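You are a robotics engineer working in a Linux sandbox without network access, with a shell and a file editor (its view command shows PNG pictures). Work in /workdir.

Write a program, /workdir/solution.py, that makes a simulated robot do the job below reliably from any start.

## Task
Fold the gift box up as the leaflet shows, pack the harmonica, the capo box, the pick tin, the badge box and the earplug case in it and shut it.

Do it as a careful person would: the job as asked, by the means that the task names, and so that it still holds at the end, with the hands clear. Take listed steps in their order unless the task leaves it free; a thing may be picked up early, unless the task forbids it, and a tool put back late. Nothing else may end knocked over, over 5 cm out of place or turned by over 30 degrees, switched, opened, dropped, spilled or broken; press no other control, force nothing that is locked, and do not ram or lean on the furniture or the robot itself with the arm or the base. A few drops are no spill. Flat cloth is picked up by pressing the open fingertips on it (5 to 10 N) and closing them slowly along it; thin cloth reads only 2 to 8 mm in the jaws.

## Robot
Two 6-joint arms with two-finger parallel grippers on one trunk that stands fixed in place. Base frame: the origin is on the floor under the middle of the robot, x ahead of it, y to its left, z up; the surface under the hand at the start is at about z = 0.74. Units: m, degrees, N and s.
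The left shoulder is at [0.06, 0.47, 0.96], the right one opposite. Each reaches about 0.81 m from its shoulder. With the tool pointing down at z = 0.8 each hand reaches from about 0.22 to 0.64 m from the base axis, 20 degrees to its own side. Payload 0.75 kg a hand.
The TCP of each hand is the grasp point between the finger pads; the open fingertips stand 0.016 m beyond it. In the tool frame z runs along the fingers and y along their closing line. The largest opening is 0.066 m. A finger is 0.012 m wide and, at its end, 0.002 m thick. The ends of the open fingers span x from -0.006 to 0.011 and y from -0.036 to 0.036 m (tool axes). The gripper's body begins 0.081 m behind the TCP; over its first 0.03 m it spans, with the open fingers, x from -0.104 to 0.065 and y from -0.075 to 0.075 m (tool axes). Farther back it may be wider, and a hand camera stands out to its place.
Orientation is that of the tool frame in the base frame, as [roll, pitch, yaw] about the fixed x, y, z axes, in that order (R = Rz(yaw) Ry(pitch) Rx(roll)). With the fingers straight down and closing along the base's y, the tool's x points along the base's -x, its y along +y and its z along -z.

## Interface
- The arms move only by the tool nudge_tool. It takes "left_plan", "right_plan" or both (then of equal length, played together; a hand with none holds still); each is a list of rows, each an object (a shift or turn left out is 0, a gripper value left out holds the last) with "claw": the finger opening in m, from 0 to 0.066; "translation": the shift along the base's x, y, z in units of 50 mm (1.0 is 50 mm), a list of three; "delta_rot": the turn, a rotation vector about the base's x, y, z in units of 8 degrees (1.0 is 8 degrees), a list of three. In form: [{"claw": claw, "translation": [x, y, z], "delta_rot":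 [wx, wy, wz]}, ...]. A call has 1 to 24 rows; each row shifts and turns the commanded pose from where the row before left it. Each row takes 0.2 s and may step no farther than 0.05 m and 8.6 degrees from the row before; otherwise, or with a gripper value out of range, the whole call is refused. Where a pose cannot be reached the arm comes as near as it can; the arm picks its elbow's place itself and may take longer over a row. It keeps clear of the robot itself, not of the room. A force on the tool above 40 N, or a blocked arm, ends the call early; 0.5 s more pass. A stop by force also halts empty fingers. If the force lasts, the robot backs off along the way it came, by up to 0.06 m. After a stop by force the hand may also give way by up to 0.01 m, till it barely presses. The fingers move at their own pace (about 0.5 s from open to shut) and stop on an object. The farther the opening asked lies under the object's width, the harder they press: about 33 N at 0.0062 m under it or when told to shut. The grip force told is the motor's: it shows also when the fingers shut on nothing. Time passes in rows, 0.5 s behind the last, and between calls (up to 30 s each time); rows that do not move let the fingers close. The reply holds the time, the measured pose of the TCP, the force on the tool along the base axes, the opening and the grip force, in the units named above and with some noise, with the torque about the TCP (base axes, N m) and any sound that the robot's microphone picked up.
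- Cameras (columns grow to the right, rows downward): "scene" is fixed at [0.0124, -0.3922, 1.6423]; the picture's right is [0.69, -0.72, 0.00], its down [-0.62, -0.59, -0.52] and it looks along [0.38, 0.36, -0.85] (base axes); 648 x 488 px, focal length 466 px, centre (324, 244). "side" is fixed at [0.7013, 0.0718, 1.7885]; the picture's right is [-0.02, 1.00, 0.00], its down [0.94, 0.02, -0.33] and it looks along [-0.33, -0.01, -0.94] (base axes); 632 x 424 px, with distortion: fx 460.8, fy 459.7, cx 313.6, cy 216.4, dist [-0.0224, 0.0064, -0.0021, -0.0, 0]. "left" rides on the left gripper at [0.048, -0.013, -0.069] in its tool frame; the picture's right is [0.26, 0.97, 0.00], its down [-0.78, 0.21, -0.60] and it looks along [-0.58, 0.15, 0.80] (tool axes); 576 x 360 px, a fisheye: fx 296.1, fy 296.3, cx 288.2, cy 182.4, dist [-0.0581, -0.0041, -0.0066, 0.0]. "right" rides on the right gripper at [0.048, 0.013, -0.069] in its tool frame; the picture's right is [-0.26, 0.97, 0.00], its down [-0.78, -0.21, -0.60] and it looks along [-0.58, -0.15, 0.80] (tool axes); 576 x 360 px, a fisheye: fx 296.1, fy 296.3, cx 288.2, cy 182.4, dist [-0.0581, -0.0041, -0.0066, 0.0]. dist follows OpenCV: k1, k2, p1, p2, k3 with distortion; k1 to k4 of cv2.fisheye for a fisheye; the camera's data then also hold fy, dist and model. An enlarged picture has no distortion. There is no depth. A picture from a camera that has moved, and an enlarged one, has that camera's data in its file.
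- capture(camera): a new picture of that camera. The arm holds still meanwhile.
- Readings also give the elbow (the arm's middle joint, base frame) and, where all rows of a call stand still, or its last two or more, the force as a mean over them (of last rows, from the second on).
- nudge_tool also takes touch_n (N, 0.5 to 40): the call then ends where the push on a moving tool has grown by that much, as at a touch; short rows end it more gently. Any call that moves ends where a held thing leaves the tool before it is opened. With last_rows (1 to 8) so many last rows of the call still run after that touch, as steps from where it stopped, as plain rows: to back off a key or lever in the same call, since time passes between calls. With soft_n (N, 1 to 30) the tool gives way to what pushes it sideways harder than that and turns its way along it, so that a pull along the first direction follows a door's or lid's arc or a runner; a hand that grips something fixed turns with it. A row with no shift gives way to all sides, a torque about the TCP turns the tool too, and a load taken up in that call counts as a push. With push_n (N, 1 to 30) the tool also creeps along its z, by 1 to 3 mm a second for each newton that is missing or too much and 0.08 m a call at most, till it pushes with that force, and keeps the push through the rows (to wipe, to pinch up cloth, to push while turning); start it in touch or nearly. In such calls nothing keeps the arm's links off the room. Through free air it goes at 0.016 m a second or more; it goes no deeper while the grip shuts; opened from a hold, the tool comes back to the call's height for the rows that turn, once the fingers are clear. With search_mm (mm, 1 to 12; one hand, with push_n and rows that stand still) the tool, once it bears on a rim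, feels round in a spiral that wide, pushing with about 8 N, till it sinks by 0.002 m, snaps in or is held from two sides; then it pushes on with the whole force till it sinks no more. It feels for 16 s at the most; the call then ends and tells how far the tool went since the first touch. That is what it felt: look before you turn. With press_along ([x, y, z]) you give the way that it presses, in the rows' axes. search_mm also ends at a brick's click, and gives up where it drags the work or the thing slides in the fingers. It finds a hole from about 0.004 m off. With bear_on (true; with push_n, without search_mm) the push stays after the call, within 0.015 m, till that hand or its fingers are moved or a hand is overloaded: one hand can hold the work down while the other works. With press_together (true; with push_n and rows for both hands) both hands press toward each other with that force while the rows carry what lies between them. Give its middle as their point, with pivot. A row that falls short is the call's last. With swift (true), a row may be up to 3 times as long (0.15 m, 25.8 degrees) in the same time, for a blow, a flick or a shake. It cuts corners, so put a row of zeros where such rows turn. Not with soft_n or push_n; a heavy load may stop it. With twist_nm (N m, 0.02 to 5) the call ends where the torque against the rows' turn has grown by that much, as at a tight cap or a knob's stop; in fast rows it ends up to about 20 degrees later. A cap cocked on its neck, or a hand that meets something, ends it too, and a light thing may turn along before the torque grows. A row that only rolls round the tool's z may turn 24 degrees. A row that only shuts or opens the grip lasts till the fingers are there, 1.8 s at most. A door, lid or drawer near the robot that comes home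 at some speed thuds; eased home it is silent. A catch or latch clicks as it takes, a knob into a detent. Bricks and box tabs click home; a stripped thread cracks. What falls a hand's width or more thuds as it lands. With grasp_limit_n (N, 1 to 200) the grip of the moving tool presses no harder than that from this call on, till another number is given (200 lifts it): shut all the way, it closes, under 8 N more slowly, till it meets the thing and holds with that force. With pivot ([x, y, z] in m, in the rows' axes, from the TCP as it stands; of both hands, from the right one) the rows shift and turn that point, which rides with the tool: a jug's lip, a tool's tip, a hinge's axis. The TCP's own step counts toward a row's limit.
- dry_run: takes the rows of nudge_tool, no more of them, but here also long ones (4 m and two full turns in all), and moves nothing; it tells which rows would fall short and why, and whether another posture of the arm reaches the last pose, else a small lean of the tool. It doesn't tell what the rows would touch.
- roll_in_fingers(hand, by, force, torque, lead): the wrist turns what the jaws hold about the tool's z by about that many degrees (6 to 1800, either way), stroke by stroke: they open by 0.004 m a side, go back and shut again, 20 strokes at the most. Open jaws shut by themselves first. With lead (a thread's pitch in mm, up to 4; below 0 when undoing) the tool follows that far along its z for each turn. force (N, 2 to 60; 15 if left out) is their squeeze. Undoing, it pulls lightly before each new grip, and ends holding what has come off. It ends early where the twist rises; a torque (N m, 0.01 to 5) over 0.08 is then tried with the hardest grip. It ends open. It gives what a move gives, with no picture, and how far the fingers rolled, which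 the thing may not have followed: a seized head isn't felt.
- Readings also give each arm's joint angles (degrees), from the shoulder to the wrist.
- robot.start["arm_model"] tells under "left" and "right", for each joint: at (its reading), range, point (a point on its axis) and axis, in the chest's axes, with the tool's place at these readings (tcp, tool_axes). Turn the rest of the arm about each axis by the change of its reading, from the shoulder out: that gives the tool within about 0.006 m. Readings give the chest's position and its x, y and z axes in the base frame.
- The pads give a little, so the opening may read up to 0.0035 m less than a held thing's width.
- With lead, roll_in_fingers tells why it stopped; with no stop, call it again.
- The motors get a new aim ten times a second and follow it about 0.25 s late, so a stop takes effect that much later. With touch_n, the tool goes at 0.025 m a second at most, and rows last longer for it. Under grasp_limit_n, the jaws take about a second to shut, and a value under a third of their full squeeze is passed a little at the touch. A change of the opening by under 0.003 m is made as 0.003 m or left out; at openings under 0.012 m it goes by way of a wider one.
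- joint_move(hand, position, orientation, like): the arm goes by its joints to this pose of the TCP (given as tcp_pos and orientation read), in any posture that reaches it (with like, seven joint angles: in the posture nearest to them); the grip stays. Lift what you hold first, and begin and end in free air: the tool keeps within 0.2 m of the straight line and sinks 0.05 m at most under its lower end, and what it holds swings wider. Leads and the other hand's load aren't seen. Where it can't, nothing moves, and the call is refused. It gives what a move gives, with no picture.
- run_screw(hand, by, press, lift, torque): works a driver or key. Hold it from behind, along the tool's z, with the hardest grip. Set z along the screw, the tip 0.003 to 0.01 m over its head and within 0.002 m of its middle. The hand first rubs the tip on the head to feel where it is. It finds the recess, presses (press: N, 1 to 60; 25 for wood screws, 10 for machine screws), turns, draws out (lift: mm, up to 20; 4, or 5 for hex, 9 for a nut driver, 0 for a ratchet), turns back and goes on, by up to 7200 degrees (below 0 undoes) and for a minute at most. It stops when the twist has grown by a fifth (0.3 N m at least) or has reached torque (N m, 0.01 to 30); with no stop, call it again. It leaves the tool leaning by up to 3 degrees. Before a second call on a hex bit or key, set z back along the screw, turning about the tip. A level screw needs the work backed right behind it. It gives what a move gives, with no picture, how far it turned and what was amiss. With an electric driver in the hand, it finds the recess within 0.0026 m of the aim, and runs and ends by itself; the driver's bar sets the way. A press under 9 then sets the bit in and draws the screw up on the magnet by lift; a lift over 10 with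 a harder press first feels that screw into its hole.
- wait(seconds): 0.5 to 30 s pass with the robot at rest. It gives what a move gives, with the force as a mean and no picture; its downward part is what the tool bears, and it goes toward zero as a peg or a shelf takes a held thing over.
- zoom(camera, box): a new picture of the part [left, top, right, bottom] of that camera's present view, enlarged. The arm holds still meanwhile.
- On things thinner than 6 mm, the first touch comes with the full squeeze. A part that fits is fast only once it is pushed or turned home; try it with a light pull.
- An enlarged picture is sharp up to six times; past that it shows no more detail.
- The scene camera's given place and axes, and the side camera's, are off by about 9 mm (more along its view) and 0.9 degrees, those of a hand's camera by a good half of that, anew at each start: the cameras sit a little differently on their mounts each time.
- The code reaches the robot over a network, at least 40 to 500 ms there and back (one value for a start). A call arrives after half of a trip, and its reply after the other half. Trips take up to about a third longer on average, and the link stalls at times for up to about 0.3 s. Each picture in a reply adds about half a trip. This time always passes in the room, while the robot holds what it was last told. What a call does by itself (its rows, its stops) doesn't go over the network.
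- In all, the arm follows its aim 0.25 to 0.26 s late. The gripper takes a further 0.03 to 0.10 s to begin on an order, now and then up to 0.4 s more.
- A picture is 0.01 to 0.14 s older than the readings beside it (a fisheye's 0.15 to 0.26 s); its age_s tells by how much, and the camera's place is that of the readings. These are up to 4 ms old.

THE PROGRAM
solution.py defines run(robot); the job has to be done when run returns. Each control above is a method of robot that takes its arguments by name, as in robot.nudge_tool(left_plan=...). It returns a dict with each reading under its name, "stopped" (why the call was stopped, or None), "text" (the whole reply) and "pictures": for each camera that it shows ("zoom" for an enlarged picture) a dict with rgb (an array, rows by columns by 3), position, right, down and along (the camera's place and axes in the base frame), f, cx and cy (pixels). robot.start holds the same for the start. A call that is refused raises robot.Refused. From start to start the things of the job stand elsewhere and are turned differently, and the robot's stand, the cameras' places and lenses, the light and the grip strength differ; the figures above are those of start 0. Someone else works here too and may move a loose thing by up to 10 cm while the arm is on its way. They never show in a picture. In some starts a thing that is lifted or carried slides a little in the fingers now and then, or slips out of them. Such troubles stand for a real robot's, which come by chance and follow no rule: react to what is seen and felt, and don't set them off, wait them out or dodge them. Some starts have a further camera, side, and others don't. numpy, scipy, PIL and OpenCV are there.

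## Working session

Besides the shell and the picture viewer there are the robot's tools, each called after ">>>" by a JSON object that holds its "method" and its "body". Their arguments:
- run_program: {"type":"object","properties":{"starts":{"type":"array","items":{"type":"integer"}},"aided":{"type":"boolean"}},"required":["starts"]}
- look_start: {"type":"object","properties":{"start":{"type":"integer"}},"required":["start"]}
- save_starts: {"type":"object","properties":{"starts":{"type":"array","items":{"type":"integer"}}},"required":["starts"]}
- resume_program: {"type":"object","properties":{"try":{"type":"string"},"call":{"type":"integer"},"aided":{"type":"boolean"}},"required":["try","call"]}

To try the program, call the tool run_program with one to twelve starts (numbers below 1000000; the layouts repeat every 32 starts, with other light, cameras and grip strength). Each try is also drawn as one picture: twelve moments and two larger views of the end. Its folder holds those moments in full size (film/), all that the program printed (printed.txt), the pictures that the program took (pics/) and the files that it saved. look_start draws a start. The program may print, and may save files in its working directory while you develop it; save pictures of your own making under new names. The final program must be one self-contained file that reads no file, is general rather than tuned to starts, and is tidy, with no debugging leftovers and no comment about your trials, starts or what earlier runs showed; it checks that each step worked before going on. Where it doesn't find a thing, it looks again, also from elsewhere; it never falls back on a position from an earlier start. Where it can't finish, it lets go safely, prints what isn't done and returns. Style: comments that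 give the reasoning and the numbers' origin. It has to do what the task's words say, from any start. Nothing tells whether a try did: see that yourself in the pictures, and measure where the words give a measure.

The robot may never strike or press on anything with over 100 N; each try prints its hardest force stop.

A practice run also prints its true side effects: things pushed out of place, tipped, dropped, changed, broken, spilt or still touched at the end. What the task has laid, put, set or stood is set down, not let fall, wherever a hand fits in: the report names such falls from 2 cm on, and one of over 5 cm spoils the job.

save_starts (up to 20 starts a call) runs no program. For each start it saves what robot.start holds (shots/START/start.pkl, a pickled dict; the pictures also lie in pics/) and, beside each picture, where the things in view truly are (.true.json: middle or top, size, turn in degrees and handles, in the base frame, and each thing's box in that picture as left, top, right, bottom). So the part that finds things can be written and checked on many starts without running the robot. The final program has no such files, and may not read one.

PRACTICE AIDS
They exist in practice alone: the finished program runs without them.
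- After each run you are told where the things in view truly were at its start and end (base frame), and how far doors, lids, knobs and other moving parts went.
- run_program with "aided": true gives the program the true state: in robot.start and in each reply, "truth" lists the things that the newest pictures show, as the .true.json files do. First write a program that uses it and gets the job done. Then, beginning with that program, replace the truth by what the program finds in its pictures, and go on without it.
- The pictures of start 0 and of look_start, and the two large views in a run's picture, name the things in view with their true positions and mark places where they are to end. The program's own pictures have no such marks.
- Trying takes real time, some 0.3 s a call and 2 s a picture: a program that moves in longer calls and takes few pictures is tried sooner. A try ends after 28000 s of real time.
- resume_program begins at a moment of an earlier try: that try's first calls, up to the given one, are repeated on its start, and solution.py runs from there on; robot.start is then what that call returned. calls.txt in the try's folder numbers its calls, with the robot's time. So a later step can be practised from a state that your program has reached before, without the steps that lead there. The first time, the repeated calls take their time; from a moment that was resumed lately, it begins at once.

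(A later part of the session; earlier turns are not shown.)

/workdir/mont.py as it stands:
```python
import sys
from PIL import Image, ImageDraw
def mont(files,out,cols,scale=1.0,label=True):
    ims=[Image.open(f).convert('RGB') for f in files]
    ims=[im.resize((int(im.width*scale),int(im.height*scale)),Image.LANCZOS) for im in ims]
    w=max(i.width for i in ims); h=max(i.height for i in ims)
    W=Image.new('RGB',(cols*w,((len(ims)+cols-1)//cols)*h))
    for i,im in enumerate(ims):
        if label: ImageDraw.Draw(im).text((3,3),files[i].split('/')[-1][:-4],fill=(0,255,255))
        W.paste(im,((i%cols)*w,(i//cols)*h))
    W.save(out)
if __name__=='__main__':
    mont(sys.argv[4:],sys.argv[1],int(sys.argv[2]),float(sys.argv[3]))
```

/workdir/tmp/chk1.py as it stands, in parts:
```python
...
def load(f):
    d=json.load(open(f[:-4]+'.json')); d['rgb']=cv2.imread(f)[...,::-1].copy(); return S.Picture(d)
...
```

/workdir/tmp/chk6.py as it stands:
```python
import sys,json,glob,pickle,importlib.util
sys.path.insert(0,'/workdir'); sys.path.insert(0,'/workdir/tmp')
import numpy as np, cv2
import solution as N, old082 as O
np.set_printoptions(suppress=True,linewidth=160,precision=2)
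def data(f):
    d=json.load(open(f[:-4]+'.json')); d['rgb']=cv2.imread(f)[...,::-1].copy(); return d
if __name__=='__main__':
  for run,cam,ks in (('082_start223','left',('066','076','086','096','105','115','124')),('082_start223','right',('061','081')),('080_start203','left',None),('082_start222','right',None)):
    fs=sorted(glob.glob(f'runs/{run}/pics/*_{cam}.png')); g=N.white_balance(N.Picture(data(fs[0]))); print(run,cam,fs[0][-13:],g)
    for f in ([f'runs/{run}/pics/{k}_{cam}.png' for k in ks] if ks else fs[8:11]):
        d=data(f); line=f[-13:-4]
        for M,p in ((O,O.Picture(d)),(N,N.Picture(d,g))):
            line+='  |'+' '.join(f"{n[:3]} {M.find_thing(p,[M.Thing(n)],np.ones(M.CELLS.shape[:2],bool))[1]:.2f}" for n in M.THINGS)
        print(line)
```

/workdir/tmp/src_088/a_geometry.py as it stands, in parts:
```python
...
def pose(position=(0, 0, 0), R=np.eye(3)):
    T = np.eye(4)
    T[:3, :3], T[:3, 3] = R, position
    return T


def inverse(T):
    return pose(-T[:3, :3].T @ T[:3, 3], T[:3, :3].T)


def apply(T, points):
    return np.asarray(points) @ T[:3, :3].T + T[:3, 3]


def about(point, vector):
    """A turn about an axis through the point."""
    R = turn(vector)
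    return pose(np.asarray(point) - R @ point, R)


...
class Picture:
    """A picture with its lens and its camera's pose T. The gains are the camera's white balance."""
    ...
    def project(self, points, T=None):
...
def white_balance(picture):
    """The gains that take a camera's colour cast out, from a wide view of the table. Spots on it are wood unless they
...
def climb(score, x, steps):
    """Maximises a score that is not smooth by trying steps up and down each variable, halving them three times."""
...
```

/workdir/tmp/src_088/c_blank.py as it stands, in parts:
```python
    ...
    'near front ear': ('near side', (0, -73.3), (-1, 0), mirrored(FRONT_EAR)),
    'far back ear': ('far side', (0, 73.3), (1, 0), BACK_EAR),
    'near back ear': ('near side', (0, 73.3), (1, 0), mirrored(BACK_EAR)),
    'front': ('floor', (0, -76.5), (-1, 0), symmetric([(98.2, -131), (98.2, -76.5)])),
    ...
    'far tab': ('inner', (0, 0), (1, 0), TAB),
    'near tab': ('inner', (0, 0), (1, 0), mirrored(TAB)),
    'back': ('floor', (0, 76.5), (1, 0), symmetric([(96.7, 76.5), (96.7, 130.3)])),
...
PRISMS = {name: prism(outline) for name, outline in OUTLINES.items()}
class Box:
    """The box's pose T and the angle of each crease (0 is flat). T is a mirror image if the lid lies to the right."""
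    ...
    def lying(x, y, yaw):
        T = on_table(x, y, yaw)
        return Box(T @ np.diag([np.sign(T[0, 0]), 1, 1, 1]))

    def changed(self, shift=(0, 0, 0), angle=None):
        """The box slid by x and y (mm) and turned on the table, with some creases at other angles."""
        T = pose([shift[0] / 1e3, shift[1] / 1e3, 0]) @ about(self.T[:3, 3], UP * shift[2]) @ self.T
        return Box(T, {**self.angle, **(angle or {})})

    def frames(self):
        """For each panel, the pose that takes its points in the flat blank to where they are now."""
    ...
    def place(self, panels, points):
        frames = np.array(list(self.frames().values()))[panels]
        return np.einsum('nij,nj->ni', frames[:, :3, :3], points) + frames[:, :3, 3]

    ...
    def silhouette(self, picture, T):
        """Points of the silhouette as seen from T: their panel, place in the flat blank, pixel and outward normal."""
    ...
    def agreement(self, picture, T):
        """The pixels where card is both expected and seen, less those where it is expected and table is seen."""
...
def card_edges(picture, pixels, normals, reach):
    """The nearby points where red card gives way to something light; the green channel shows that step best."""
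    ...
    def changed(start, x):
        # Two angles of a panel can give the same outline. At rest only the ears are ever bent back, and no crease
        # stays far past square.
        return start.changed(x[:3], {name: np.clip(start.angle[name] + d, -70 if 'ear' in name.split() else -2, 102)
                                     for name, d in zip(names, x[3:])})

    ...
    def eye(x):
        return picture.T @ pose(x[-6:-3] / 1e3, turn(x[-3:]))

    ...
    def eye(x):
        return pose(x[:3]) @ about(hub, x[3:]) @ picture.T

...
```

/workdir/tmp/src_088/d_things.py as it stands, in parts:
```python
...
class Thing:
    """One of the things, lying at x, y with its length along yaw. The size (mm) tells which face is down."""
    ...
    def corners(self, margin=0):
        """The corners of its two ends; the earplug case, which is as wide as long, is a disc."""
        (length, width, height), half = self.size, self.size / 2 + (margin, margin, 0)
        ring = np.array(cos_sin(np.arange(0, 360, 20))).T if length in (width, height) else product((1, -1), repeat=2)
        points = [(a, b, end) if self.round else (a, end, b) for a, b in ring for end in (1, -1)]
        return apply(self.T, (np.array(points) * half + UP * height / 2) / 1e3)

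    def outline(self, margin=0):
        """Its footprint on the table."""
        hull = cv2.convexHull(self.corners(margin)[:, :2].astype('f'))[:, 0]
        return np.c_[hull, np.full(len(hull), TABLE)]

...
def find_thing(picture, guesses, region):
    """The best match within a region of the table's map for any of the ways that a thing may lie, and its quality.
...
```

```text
truly, parts that move: gift box lid turns from 90 (shut) to 0 (open) degrees: -0 at the start, -1.7 to 92.4 on the way, 92.4 at the end; gift box lid flap turns from 90 (shut) to 0 (open) degrees: 0 at the start, 0 to 127.9 on the way, 87.3 at the end; gift box back wall turns from 90 (shut) to 0 (open) degrees: -0 at the start, -1.8 to 90.7 on the way, 87.6 at the end; gift box left lid wing turns from 90 (shut) to 0 (open) degrees: 0 at the start, 0 to 158.1 on the way, 89.4 at the end; gift box right lid wing turns from 90 (shut) to 0 (open) degrees: 0 at the start, 0 to 160.5 on the way, 95.3 at the end; gift box left front ear turns from 90 (shut) to 0 (open) degrees: -0 at the start, -63.4 to 143.9 on the way, 89.6 at the end; gift box left back ear turns from 90 (shut) to 0 (open) degrees: 0 at the start, -63.7 to 144.8 on the way, 89.5 at the end; gift box right back ear turns from 90 (shut) to 0 (open) degrees: 0 at the start, -46.3 to 154.1 on the way, 89.5 at the end
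raise the inner: not done yet
slide the box: not done yet
The box is folded, packed and shut.

start 233: the program ran to its end; ended at 2020 s after 901 calls; force stops 0; side effects: none; picture: runs/089_start233/film.png
truly, at the start (base frame, m): gift box middle [0.411, -0.11, 0.741], turned -8.0 degrees; harmonica middle [0.544, -0.308, 0.75], turned 162.0 degrees; gift box inside top [0.411, -0.109, 0.743], turned -8.0 degrees; capo box middle [0.374, -0.378, 0.75], turned -110.0 degrees; pick tin middle [0.503, -0.448, 0.749], turned -88.0 degrees; badge box middle [0.528, 0.273, 0.749], turned 147.0 degrees; earplug case middle [0.422, 0.354, 0.75], turned -168.0 degrees; gift box inner wall middle [0.388, -0.271, 0.741], turned to -0.0 degrees (shut 90.0, open 0.0); gift box wall top middle [0.392, -0.242, 0.741], turned to -0.0 degrees (shut 90.0, open 0.0); gift box left back ear middle [0.304, 0.008, 0.741], turned to 0.0 degrees (shut 90.0, open 0.0); gift box front wall middle [0.397, -0.213, 0.741], turned to -0.0 degrees (shut 90.0, open 0.0); gift box left lid wing middle [0.328, 0.108, 0.741], turned to 0.0 degrees (shut 90.0, open 0.0); gift box left front ear middle [0.275, -0.195, 0.741], turned to -0.0 degrees (shut 90.0, open 0.0); gift box left side middle [0.289, -0.093, 0.741], turned to 0.0 degrees (shut 90.0, open 0.0); gift box back wall middle [0.425, -0.008, 0.741], turned to -0.0 degrees (shut 90.0, open 0.0); gift box lid middle [0.439, 0.089, 0.741], turned to 0.0 degrees (shut 90.0, open 0.0)
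truly, at the end (base frame, m): gift box middle [0.373, -0.017, 0.741], turned 0.0 degrees; harmonica middle [0.342, 0.03, 0.753], turned -179.0 degrees; gift box inside top [0.373, -0.015, 0.743], turned 0.0 degrees; capo box middle [0.337, -0.002, 0.753], turned 0.0 degrees; pick tin middle [0.421, -0.045, 0.752], turned 1.0 degrees; badge box middle [0.344, -0.054, 0.752], turned 0.0 degrees; earplug case middle [0.429, 0.014, 0.753], turned 100.0 degrees; gift box wall top middle [0.372, -0.09, 0.794], turned to 91.0 degrees (shut 90.0, open 0.0); gift box left front ear middle [0.305, -0.09, 0.768], turned to 89.6 degrees (shut 90.0, open 0.0); gift box front wall middle [0.372, -0.094, 0.768], turned to 89.5 degrees (shut 90.0, open 0.0); gift box inner wall middle [0.372, -0.086, 0.768], turned to 88.2 degrees (shut 90.0, open 0.0); gift box lid flap middle [0.372, -0.082, 0.772], turned to 87.4 degrees (shut 90.0, open 0.0); gift box left back ear middle [0.306, 0.057, 0.768], turned to 89.5 degrees (shut 90.0, open 0.0); gift box back wall middle [0.373, 0.061, 0.768], turned to 87.6 degrees (shut 90.0, open 0.0); gift box right front ear middle [0.44, -0.091, 0.768], turned to 89.6 degrees (shut 90.0, open 0.0); gift box right back ear middle [0.441, 0.056, 0.768], turned to 89.5 degrees (shut 90.0, open 0.0)
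truly, parts that move: gift box inner wall turns from 90 (shut) to 0 (open) degrees: -0 at the start, -0 to 127.1 on the way, 88.2 at the end; gift box wall top turns from 90 (shut) to 0 (open) degrees: -0 at the start, -1.6 to 93.8 on the way, 91 at the end; gift box left back ear turns from 90 (shut) to 0 (open) degrees: 0 at the start, -65 to 143.8 on the way, 89.5 at the end; gift box front wall turns from 90 (shut) to 0 (open) degrees: -0 at the start, -0.1 to 90.6 on the way, 89.5 at the end; gift box left lid wing turns from 90 (shut) to 0 (open) degrees: 0 at the start, 0 to 156.2 on the way, 89 at the end; gift box left front ear turns from 90 (shut) to 0 (open) degrees: -0 at the start, -64.7 to 144.1 on the way, 89.6 at the end; gift box left side turns from 90 (shut) to 0 (open) degrees: 0 at the start, 0 to 158.2 on the way, 89.7 at the end; gift box back wall turns from 90 (shut) to 0 (open) degrees: -0 at the start, -1.4 to 90.5 on the way, 87.6 at the end
raise the flap: not done yet
The box is folded, packed and shut.

start 234: the program ran to its end; ended at 1974 s after 868 calls; force stops 0; side effects: none; picture: runs/089_start234/film.png
truly, at the start (base frame, m): gift box middle [0.472, -0.04, 0.741], turned 1.0 degrees; harmonica middle [0.608, -0.33, 0.75], turned 71.0 degrees; gift box inside top [0.472, -0.038, 0.743], turned 1.0 degrees; capo box middle [0.488, -0.298, 0.75], turned 0.0 degrees; pick tin middle [0.413, -0.428, 0.749], turned 99.0 degrees; badge box middle [0.453, 0.371, 0.749], turned -154.0 degrees; earplug case middle [0.608, 0.32, 0.75], turned 125.0 degrees; gift box left back ear middle [0.348, 0.061, 0.741], turned to 0.0 degrees (shut 90.0, open 0.0); gift box left lid wing middle [0.357, 0.163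, 0.741], turned to 0.0 degrees (shut 90.0, open 0.0); gift box left side middle [0.349, -0.042, 0.741], turned to 0.0 degrees (shut 90.0, open 0.0); gift box back wall middle [0.471, 0.063, 0.741], turned to -0.0 degrees (shut 90.0, open 0.0); gift box lid middle [0.469, 0.161, 0.741], turned to 0.0 degrees (shut 90.0, open 0.0); gift box lid flap middle [0.468, 0.255, 0.741], turned to 0.0 degrees (shut 90.0, open 0.0); gift box left front ear middle [0.351, -0.144, 0.741], turned to -0.0 degrees (shut 90.0, open 0.0); gift box right back ear middle [0.594, 0.065, 0.741], turned to 0.0 degrees (shut 90.0, open 0.0); gift box right lid wing middle [0.581, 0.166, 0.741], turned to 0.0 degrees (shut 90.0, open 0.0)
truly, at the end (base frame, m): gift box middle [0.378, -0.012, 0.741], turned 0.0 degrees; harmonica middle [0.348, 0.035, 0.753], turned 0.0 degrees; gift box inside top [0.378, -0.011, 0.743], turned 0.0 degrees; capo box middle [0.346, 0.001, 0.753], turned -3.0 degrees; pick tin middle [0.42, -0.041, 0.752], turned -1.0 degrees; badge box middle [0.348, -0.05, 0.752], turned 179.0 degrees; earplug case middle [0.433, 0.015, 0.753], turned 78.0 degrees; gift box wall top middle [0.377, -0.086, 0.795], turned to 90.4 degrees (shut 90.0, open 0.0); gift box left front ear middle [0.31, -0.085, 0.768], turned to 89.6 degrees (shut 90.0, open 0.0); gift box front wall middle [0.377, -0.089, 0.768], turned to 89.5 degrees (shut 90.0, open 0.0); gift box inner wall middle [0.377, -0.082, 0.768], turned to 88.9 degrees (shut 90.0, open 0.0); gift box left back ear middle [0.311, 0.062, 0.768], turned to 89.5 degrees (shut 90.0, open 0.0); gift box lid flap middle [0.377, -0.078, 0.772], turned to 87.3 degrees (shut 90.0, open 0.0); gift box back wall middle [0.378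, 0.065, 0.768], turned to 87.6 degrees (shut 90.0, open 0.0); gift box right front ear middle [0.445, -0.086, 0.768], turned to 89.6 degrees (shut 90.0, open 0.0); gift box right back ear middle [0.446, 0.061, 0.768], turned to 89.5 degrees (shut 90.0, open 0.0)
truly, parts that move: gift box left back ear turns from 90 (shut) to 0 (open) degrees: 0 at the start, -65.8 to 144.1 on the way, 89.5 at the end; gift box left lid wing turns from 90 (shut) to 0 (open) degrees: 0 at the start, 0 to 160.4 on the way, 89.6 at the end; gift box left side turns from 90 (shut) to 0 (open) degrees: 0 at the start, 0 to 158.4 on the way, 89.7 at the end; gift box back wall turns from 90 (shut) to 0 (open) degrees: -0 at the start, -1.7 to 90.8 on the way, 87.6 at the end; gift box lid turns from 90 (shut) to 0 (open) degrees: 0 at the start, -1.3 to 92.4 on the way, 92.4 at the end; gift box lid flap turns from 90 (shut) to 0 (open) degrees: 0 at the start, 0 to 130.1 on the way, 87.3 at the end; gift box left front ear turns from 90 (shut) to 0 (open) degrees: -0 at the start, -65.4 to 144.2 on the way, 89.6 at the end; gift box right back ear turns from 90 (shut) to 0 (open) degrees: 0 at the start, -59.8 to 156.6 on the way, 89.5 at the end
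slide the box: not done yet
The box is folded, packed and shut.

start 235: the program ran to its end; ended at 2035 s after 902 calls; force stops 0; side effects: none; picture: runs/089_start235/film.png
truly, at the start (base frame, m): gift box middle [0.341, -0.051, 0.741], turned 25.0 degrees; harmonica middle [0.368, -0.439, 0.75], turned 80.0 degrees; gift box inside top [0.34, -0.05, 0.743], turned 25.0 degrees; capo box middle [0.542, -0.295, 0.75], turned -102.0 degrees; pick tin middle [0.255, -0.318, 0.749], turned 55.0 degrees; badge box middle [0.381, 0.385, 0.749], turned 78.0 degrees; earplug case middle [0.469, 0.343, 0.75], turned 127.0 degrees; gift box right back ear middle [0.409, 0.094, 0.741], turned to 0.0 degrees (shut 90.0, open 0.0); gift box back wall middle [0.297, 0.043, 0.741], turned to -0.0 degrees (shut 90.0, open 0.0); gift box right lid wing middle [0.356, 0.182, 0.741], turned to 0.0 degrees (shut 90.0, open 0.0); gift box lid middle [0.255, 0.131, 0.741], turned to -0.0 degrees (shut 90.0, open 0.0); gift box right side middle [0.452, 0.001, 0.741], turned to -0.0 degrees (shut 90.0, open 0.0); gift box lid flap middle [0.216, 0.216, 0.741], turned to 0.0 degrees (shut 90.0, open 0.0); gift box left back ear middle [0.186, -0.01, 0.741], turned to 0.0 degrees (shut 90.0, open 0.0); gift box left lid wing middle [0.152, 0.087, 0.741], turned to 0.0 degrees (shut 90.0, open 0.0); gift box left side middle [0.229, -0.103, 0.741], turned to 0.0 degrees (shut 90.0, open 0.0)
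truly, at the end (base frame, m): gift box middle [0.374, -0.021, 0.741], turned 1.0 degrees; harmonica middle [0.343, 0.029, 0.753], turned 0.0 degrees; gift box inside top [0.374, -0.019, 0.743], turned 1.0 degrees; capo box middle [0.341, -0.006, 0.753], turned -179.0 degrees; pick tin middle [0.422, -0.043, 0.752], turned 180.0 degrees; badge box middle [0.347, -0.057, 0.752], turned 1.0 degrees; earplug case middle [0.431, 0.013, 0.753], turned -159.0 degrees; gift box wall top middle [0.376, -0.094, 0.795], turned to 90.5 degrees (shut 90.0, open 0.0); gift box left front ear middle [0.308, -0.095, 0.768], turned to 89.6 degrees (shut 90.0, open 0.0); gift box front wall middle [0.376, -0.097, 0.768], turned to 89.5 degrees (shut 90.0, open 0.0); gift box inner wall middle [0.376, -0.09, 0.768], turned to 88.7 degrees (shut 90.0, open 0.0); gift box lid flap middle [0.376, -0.086, 0.772], turned to 87.3 degrees (shut 90.0, open 0.0); gift box right front ear middle [0.443, -0.093, 0.768], turned to 89.6 degrees (shut 90.0, open 0.0); gift box left back ear middle [0.305, 0.051, 0.768], turned to 89.5 degrees (shut 90.0, open 0.0); gift box back wall middle [0.372, 0.057, 0.768], turned to 87.6 degrees (shut 90.0, open 0.0); gift box left side middle [0.277, -0.023, 0.768], turned to 89.3 degrees (shut 90.0, open 0.0)
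truly, parts that move: gift box right back ear turns from 90 (shut) to 0 (open) degrees: 0 at the start, -50.7 to 153.4 on the way, 85.9 at the end; gift box back wall turns from 90 (shut) to 0 (open) degrees: -0 at the start, -2.4 to 90.5 on the way, 87.6 at the end; gift box right lid wing turns from 90 (shut) to 0 (open) degrees: 0 at the start, 0 to 157.3 on the way, 93.4 at the end; gift box lid turns from 90 (shut) to 0 (open) degrees: -0 at the start, -0.4 to 92.5 on the way, 92.5 at the end; gift box right side turns from 90 (shut) to 0 (open) degrees: -0 at the start, -0 to 153.9 on the way, 89.5 at the end; gift box lid flap turns from 90 (shut) to 0 (open) degrees: 0 at the start, 0 to 127.4 on the way, 87.3 at the end; gift box left back ear turns from 90 (shut) to 0 (open) degrees: 0 at the start, -64.2 to 140.4 on the way, 89.5 at the end; gift box left lid wing turns from 90 (shut) to 0 (open) degrees: 0 at the start, 0 to 158.3 on the way, 88.9 at the end
slide the box: not done yet
raise the near side: stopped in row 6 (right hand): the held thing left the tool; the commanded pose is now the measured one
raise the near side: not done yet
The box is folded, packed and shut.
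```

View /workdir/runs/089_start227/film.png

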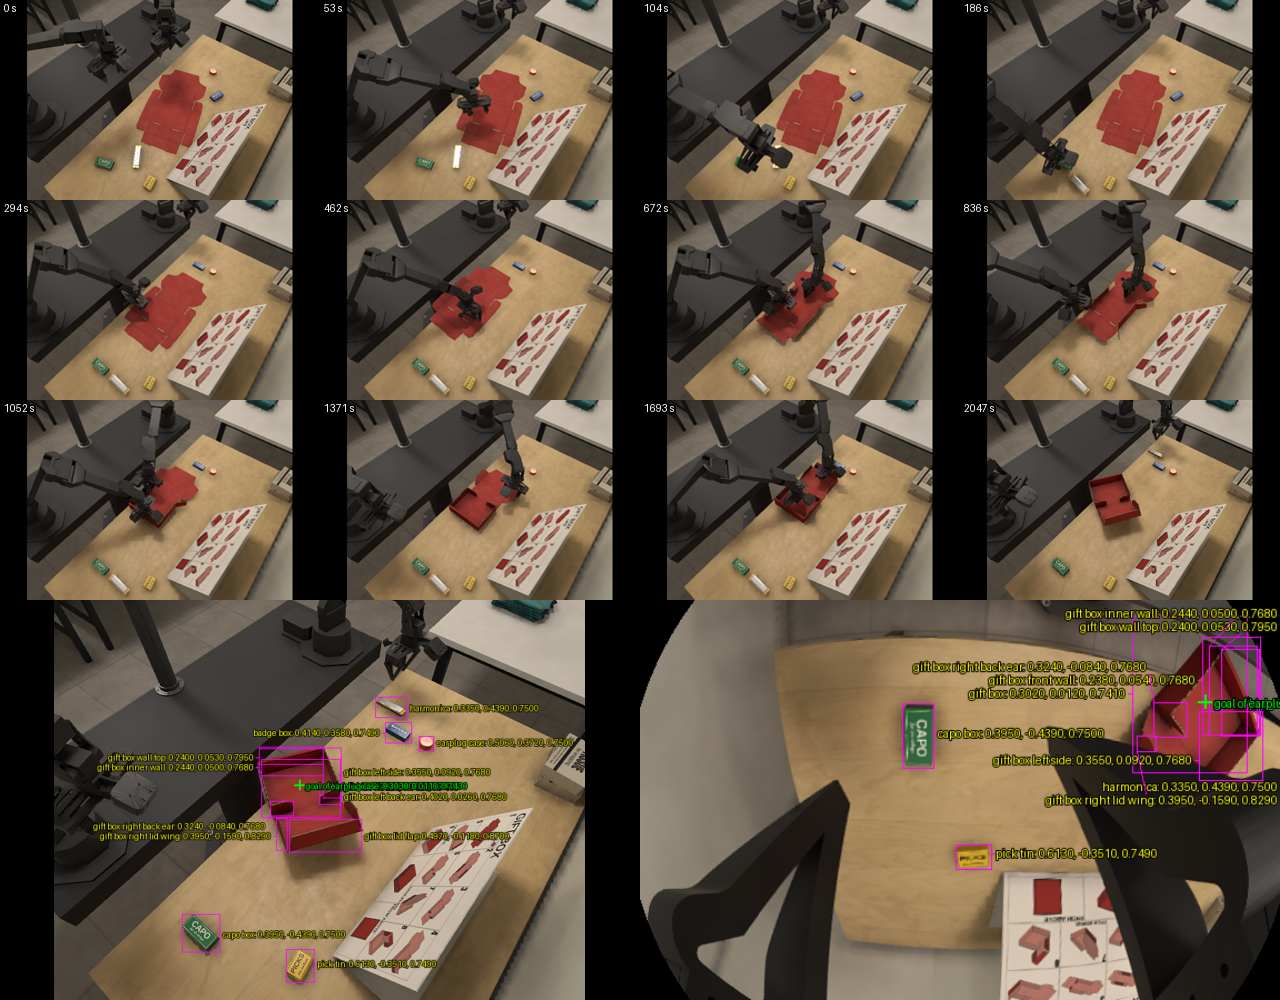

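View /workdir/runs/089_start231/film.png

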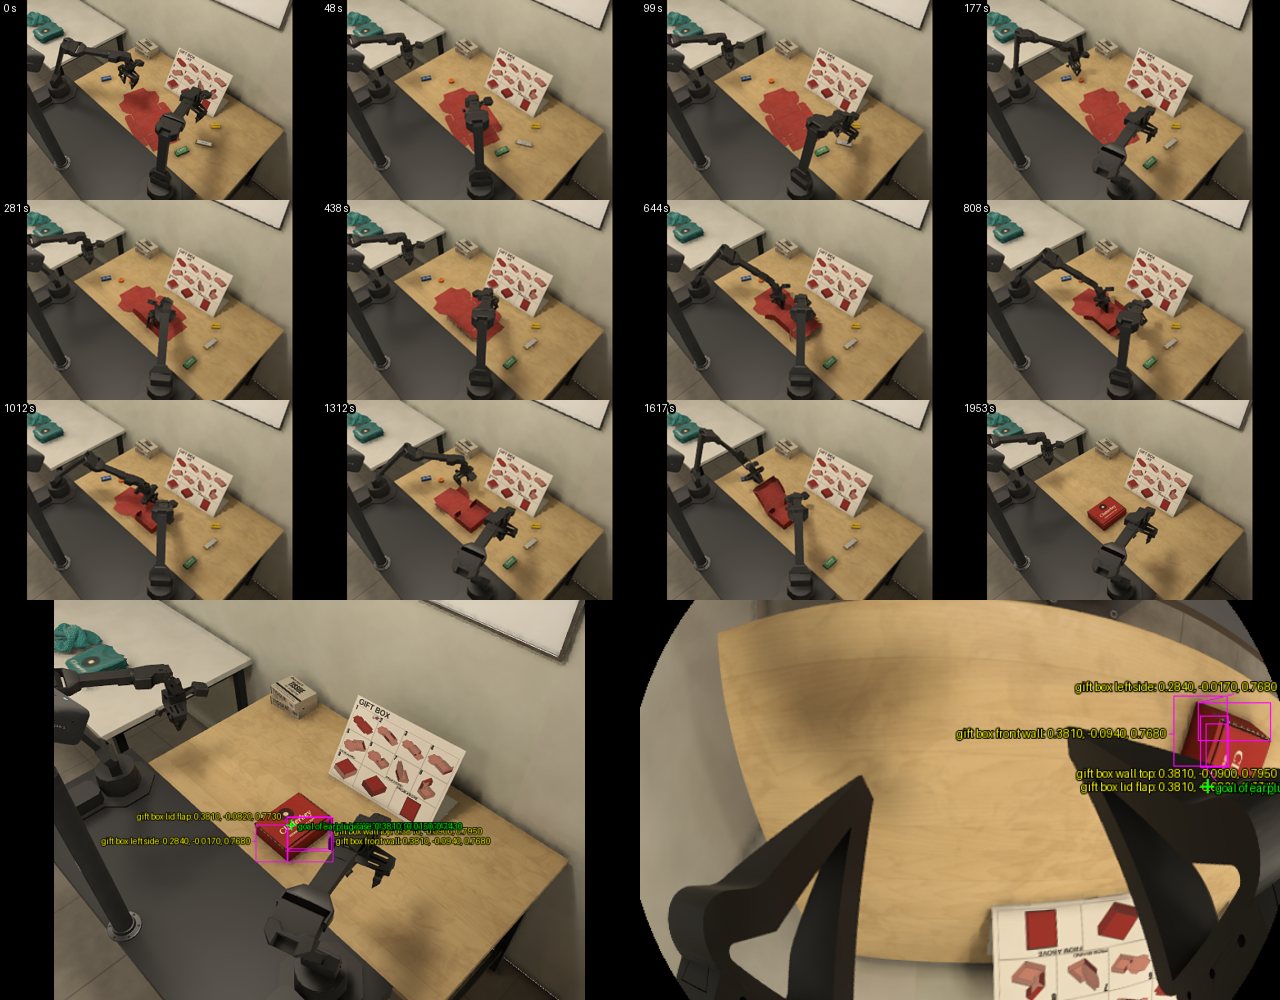

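```bash
cd /workdir; ls runs/089_start227/pics/*.png | sed 's|.*/||' | sort -n | awk -F_ '$1>700' | tr '\n' ' '; echo; sed -n '/def roll(/,/def back_ear/p' src/f_folds.py
```

```text
703_left.png 739_left.png 756_left.png 760_left.png 795_left.png 799_left.png 835_left.png 853_left.png 866_left.png 880_left.png 892_left.png 910_left.png 928_left.png 956_right.png 960_right.png 971_right.png 984_left.png 997_left.png 1009_left.png 1020_left.png 1025_right.png 1046_left.png 1064_left.png 1078_left.png 1095_left.png 1109_left.png 1126_left.png 
    def roll(self):
        """Rolls the front wall over the ears. One finger curls the inner wall over while the other backs the front
        wall, till the two walls are pinched together."""
        arm, self.clicks = self.front, 0

        def face(front, top, inner, down):
            angles = {'front': front, 'top': top, 'inner': inner}
            if front + top + inner >= 70:
                return self.on_panel('inner', (0, -136.4 - down, 0), angles)[0]
            c, s = cos_sin(70)  # a wall that still lies low rests with its edge on the leaning finger
            return self.on_panel('inner', (0, -188.4, 0), angles)[0] - (52 - down) * np.array([0, -c, s])

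        def at(place, lean, gap):
            c, s = cos_sin(lean)
            return self.tips(place, (0, s, -c), AWAY, (0, c, s), gap)

        def follow(stages):
            goals, openings = [], []
            for stage in stages:
                place = face(*stage)
                lean = np.clip(heading((place[1] + 81, place[2] - 30)), 0, 45)
                backing = -81 - 2 * max(80 - stage[0], 0) - 3 * (lean > 10) if lean > 0 else -79
                openings.append(min((place[1] - backing) / cos_sin(lean)[0], OPEN))
                goals.append(at(place, lean, openings[-1]))
            try:
                self.line(arm, *goals, step=1, angle=90, claw=openings[:1] + openings[:-1])  # the fingers lead the arm
            except Trouble as trouble:
                if 'held thing left' not in str(trouble):  # the card only slid along a finger
                    raise

        names = 'front', 'top', 'inner'
        now = (*(self.box.angle[name] for name in names), 28)
        stages = [now] + [stage for stage in ROLL if sum(stage[:3]) > sum(now[:3])]
        c, s = cos_sin(sum(now[:3]))
        self.go(arm, at(face(*now) + 26 * np.array([0, -s, max(-c, 0)]), 45, OPEN), OPEN)
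        self.line(arm, at(face(*now) + 5 * np.array([0, -s, max(-c, 0)]), 45, OPEN), step=0.008, free=True)
        for stage, following in zip(stages, stages[1:]):
            for name, angle in zip(names, following):  # where it springs back to unless the tabs catch
                self.box.angle[name] = max(self.box.angle[name], KEEPS * (angle - YIELDS))
            follow(np.linspace(stage, following, 9 if stage is now else 5)[1:])
        self.line(arm, self.tips((0, -73, 16), DOWN, AWAY), claw=6)
        for _ in range(3):
            if arm.gap < 14:
                break
            # The tabs are caught on the floor. A pinch low down has more leverage, and a slight lift frees them.
            self.claw(arm, arm.gap + 5)
            self.line(arm, self.tips((0, -73, 6), DOWN, AWAY), step=0.004)
            self.claw(arm, 0)
            self.line(arm, self.tips((0, -73, 20), DOWN, AWAY), step=0.003)
        if not 6 < arm.gap < 14:
            raise Trouble('the two walls are not pinched together')

    def press_home(self):
        """The rear hand presses on the roll while the front hand squeezes and eases it, which walks the two tabs down
        into their slots; each clicks. A firmer push then seats the roll, so that the flap will have room behind it."""
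        front, rear = self.front, self.rear

        def at(offset):
            return self.tips(spot + offset, (0.6, -0.42, -1), TO_FRONT)

        self.line(front, self.tips((3, -73, 12), (-0.25, 0, -1), AWAY), angle=4)  # makes room for the other gripper
        self.rise(rear, 0.08)
        spot = np.array([-65, self.local(front.now()[:3, 3])[1] + 3, 59])
        self.move(rear, rear.swing(at((-35, 120, 45))), free=True)  # the wrist turns well clear of the other gripper
        try:
            self.line(rear, at((-10, 20, 30)), free=True)
            self.line(rear, at((0, 0, 8)), step=0.01, free=True)
            self.settle(rear)
            self.line(rear, at((0, 0, 0)), step=0.004)
            rear.contact = np.zeros(3)
            self.push(rear, 28, rows=8)
            for squeeze in range(10):
                self.claw(front, 0)
                self.claw(front, 13)
                if self.clicks >= 2:
                    break
                if squeeze == 3:
                    self.push(rear, 33)
            self.rise(rear, 0.005)  # the sinking roll has carried the finger toward its inner edge
            self.line(rear, at((0, 1, 5)), at((0, 1, -1)), step=0.004)
            for newtons, seconds in ((31, 5), (34, 14)):
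                self.push(rear, newtons, rows=8)
                self.wait(seconds)
        finally:
            if self.clicks >= 2:
                self.box.angle.update(front=90, top=90, inner=90)
            self.rise(rear, 0.01)
            self.line(rear, at((-30, 60, 60)), at((-35, 120, 60)))

    def back_ear(self, side):
```

```bash
cd /workdir && P=runs/089_start227/pics; python3 mont.py tmp/a.png 4 0.6 $P/{928_left,956_right,960_right,971_right,984_left,997_left,1009_left,1020_left,1025_right,1046_left,1064_left,1078_left}.png; python3 - <<'EOF'
import json
for k in '956_right,960_right,971_right,984_left,997_left,1009_left,1020_left,1025_right,1046_left,1064_left,1078_left,1095_left,1109_left,1126_left'.split(','):
    d=json.load(open(f'/workdir/runs/089_start227/pics/{k}.json')); print(k,d['position'],d['along'])
EOF
ls runs/089_start227/film | tr '\n' ' '; awk '$1>=905 && $1<=985' runs/089_start227/calls.txt | tr '\n' ';' | sed 's/ s nudge_tool//g'
```

```text
956_right [0.3672, -0.1478, 0.9538] [0.1639, 0.5593, -0.8126]
960_right [0.4403, -0.4295, 0.9143] [0.5659, -0.1408, -0.8124]
971_right [0.3069, 0.0217, 0.8959] [0.5423, 0.1334, -0.8295]
984_left [0.2891, 0.1011, 0.9292] [0.4579, -0.3538, -0.8156]
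997_left [0.2734, 0.1055, 0.939] [0.446, -0.3585, -0.8201]
1009_left [0.3883, 0.0515, 0.8939] [-0.585, -0.1127, -0.8031]
1020_left [0.2872, 0.0957, 0.9254] [0.4596, -0.3427, -0.8193]
1025_right [0.3595, -0.1503, 0.9574] [0.1683, 0.5628, -0.8093]
1046_left [0.255, 0.4298, 0.9142] [0.56, 0.1502, -0.8148]
1064_left [0.257, 0.4289, 0.9167] [0.5621, 0.1445, -0.8144]
1078_left [0.258, 0.431, 0.915] [0.5645, 0.1376, -0.8139]
1095_left [0.2569, 0.43, 0.9157] [0.5587, 0.1376, -0.8179]
1109_left [0.2566, 0.4302, 0.9142] [0.5613, 0.1375, -0.8161]
1126_left [0.2568, 0.4285, 0.9167] [0.564, 0.1368, -0.8143]
00_0s.png 01_53s.png 02_104s.png 03_186s.png 04_294s.png 05_462s.png 06_672s.png 07_836s.png 08_1052s.png 09_1371s.png 10_1693s.png 11_2047s.png 905 1804.5;906 1805.3;907 1806.0;908 1807.2;909 1808.0;910 1808.7;911 1810.7;912 1812.4;913 1817.0;914 1818.2;915 1822.0;916 1823.0 s wait;917 1823.1 s capture;918 1825.3;919 1828.3;920 1829.2;921 1829.9;922 1830.9;923 1831.9;924 1832.8;925 1834.0;926 1835.2;927 1836.8;928 1839.4;929 1840.4 s wait;930 1840.5 s capture;931 1842.8;932 1845.9;933 1846.6;934 1847.4;935 1848.7;936 1849.5;937 1850.2;938 1855.8;939 1861.8;940 1863.8;941 1864.9 s wait;942 1865.0 s capture;943 1867.3;944 1868.8 s wait;945 1869.8;946 1870.8;947 1871.9;948 1873.3;949 1874.5;950 1878.9;951 1879.9 s wait;952 1880.0 s capture;953 1884.4;954 1885.4;955 1888.8;956 1889.9 s wait;957 1889.9 s capture;958 1896.3;959 1897.3;960 1901.7;961 1902.5;962 1903.2;963 1904.6;964 1905.4;965 1907.8;966 1912.0;967 1913.4;968 1914.2;969 1914.9;970 1916.1;971 1916.9;972 1917.7;973 1918.7;974 1920.0;975 1921.0;976 1922.4;977 1923.4 s wait;978 1923.5 s capture;979 1925.7;980 1927.2;981 1928.0;982 1928.7;983 1930.1;984 1930.8;985 1933.2;
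```

View /workdir/tmp/a.png

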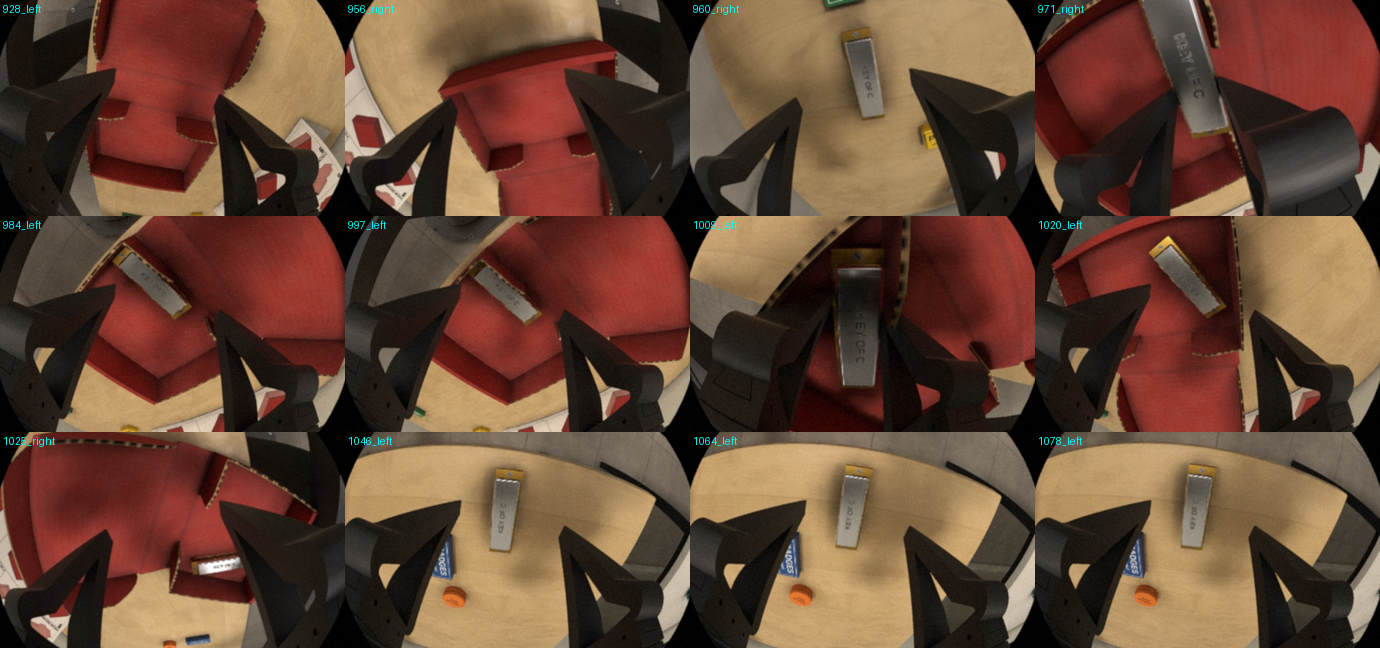

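```bash
cd /workdir && cat > tmp/chk11.py <<'EOF'
import sys; sys.path.insert(0,'/workdir/tmp')
from chk6 import *
A={n:90 for n in N.PANELS if n not in ('floor','far tab','near tab','back','lid','flap')}; A.update(back=42,lid=0,flap=55)
def go(run,k,name,box0):
    cam=k.split('_')[1]; p=N.Picture(data(f'runs/{run}/pics/{k}.png'),N.white_balance(N.Picture(data(f'runs/{run}/pics/000_{cam}.png'))))
    box=N.Box(N.Box.lying(*box0).T,A)
    hub=N.apply(p.T,[0,0,0.1]); eye=lambda x:N.pose(x[:3])@N.about(hub,x[3:6])@p.T
    bx=lambda x:box.changed(angle={'back':42+x[6],'near back ear':90+x[7],'far back ear':90+x[8]})
    x,_=N.climb(lambda x:bx(x).agreement(p,eye(x)),np.zeros(9),[.012,.012,.006,2,2,3,6,1e-9,1e-9])
    for reach in (20,12,8,5,3):
        panels,flat,pixels,normals=bx(x).silhouette(p,eye(x)); found,ok=N.card_edges(p,pixels,normals,reach)
        r=N.least_squares(lambda x:np.r_[((p.project(bx(x).place(panels,flat),eye(x))-found)*normals).sum(1)[ok]/max(reach/6,.6),x/[.02,.02,.01,4,4,6,10,5,5]],x,loss='cauchy',x_scale=[1e-3]*3+[.3]*6); x=r.x
    p.T=eye(x); b=bx(x); t,q=N.find_thing(p,[N.Thing(name)],np.linalg.norm(N.CELLS-b.T[:2,3],axis=2)<0.14)
    c=N.apply(N.inverse(b.T),t.outline())*1e3; print(k,'edges fit',round((abs(r.fun[:-9])<1.4).mean(),2),ok.sum(),'x',x.round(3),'q',round(q,2),'x range',c[:,0].min().round(),c[:,0].max().round(),'y range',c[:,1].min().round(),c[:,1].max().round())
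    im=cv2.resize(p.rgb[...,::-1],None,fx=2,fy=2)
    for n,F in b.frames().items():
        for u in p.project(N.apply(F,N.PRISMS[n][1][:,:3]+N.UP*0.003)): cv2.circle(im,tuple(np.round(u*2).astype(int)),1,(255,255,0))
    cv2.polylines(im,[np.round(cv2.convexHull(p.project(t.corners()).astype('f'))*2).astype('i')],True,(0,255,0)); return im
if __name__=='__main__':
    ims=[go('089_start227',k,'harmonica',(0.38,0,0)) for k in ('984_left','997_left')]
    cv2.imwrite('tmp/a.png',np.hstack([i[:600,100:800] for i in ims]))
EOF
python3 tmp/chk11.py
for d in runs/08[0289]_start*; do echo -n "$(basename $d | cut -c10-):$(ls $d/pics/*.png | wc -l) "; done
```

```text
984_left edges fit 0.91 136 x [ 0.01  0.01  0.01  0.75 -1.78 -5.12 -1.61  0.    0.  ] q 0.7 x range -95.0 8.0 y range 39.0 70.0
997_left edges fit 0.9 156 x [ 0.01  0.01  0.01  0.8  -1.62 -5.12 -7.92  0.    0.  ] q 0.62 x range -93.0 10.0 y range 35.0 69.0
200:78 201:83 202:80 203:75 204:82 205:78 206:77 207:83 208:77 209:80 210:81 211:68 212:72 213:86 214:87 215:90 216:78 217:81 218:76 219:80 220:76 221:78 222:82 223:32 212:78 223:78 5010:80 224:80 225:81 226:80 227:94 228:82 229:79 230:81 231:81 232:78 233:78 234:75 235:78 
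```

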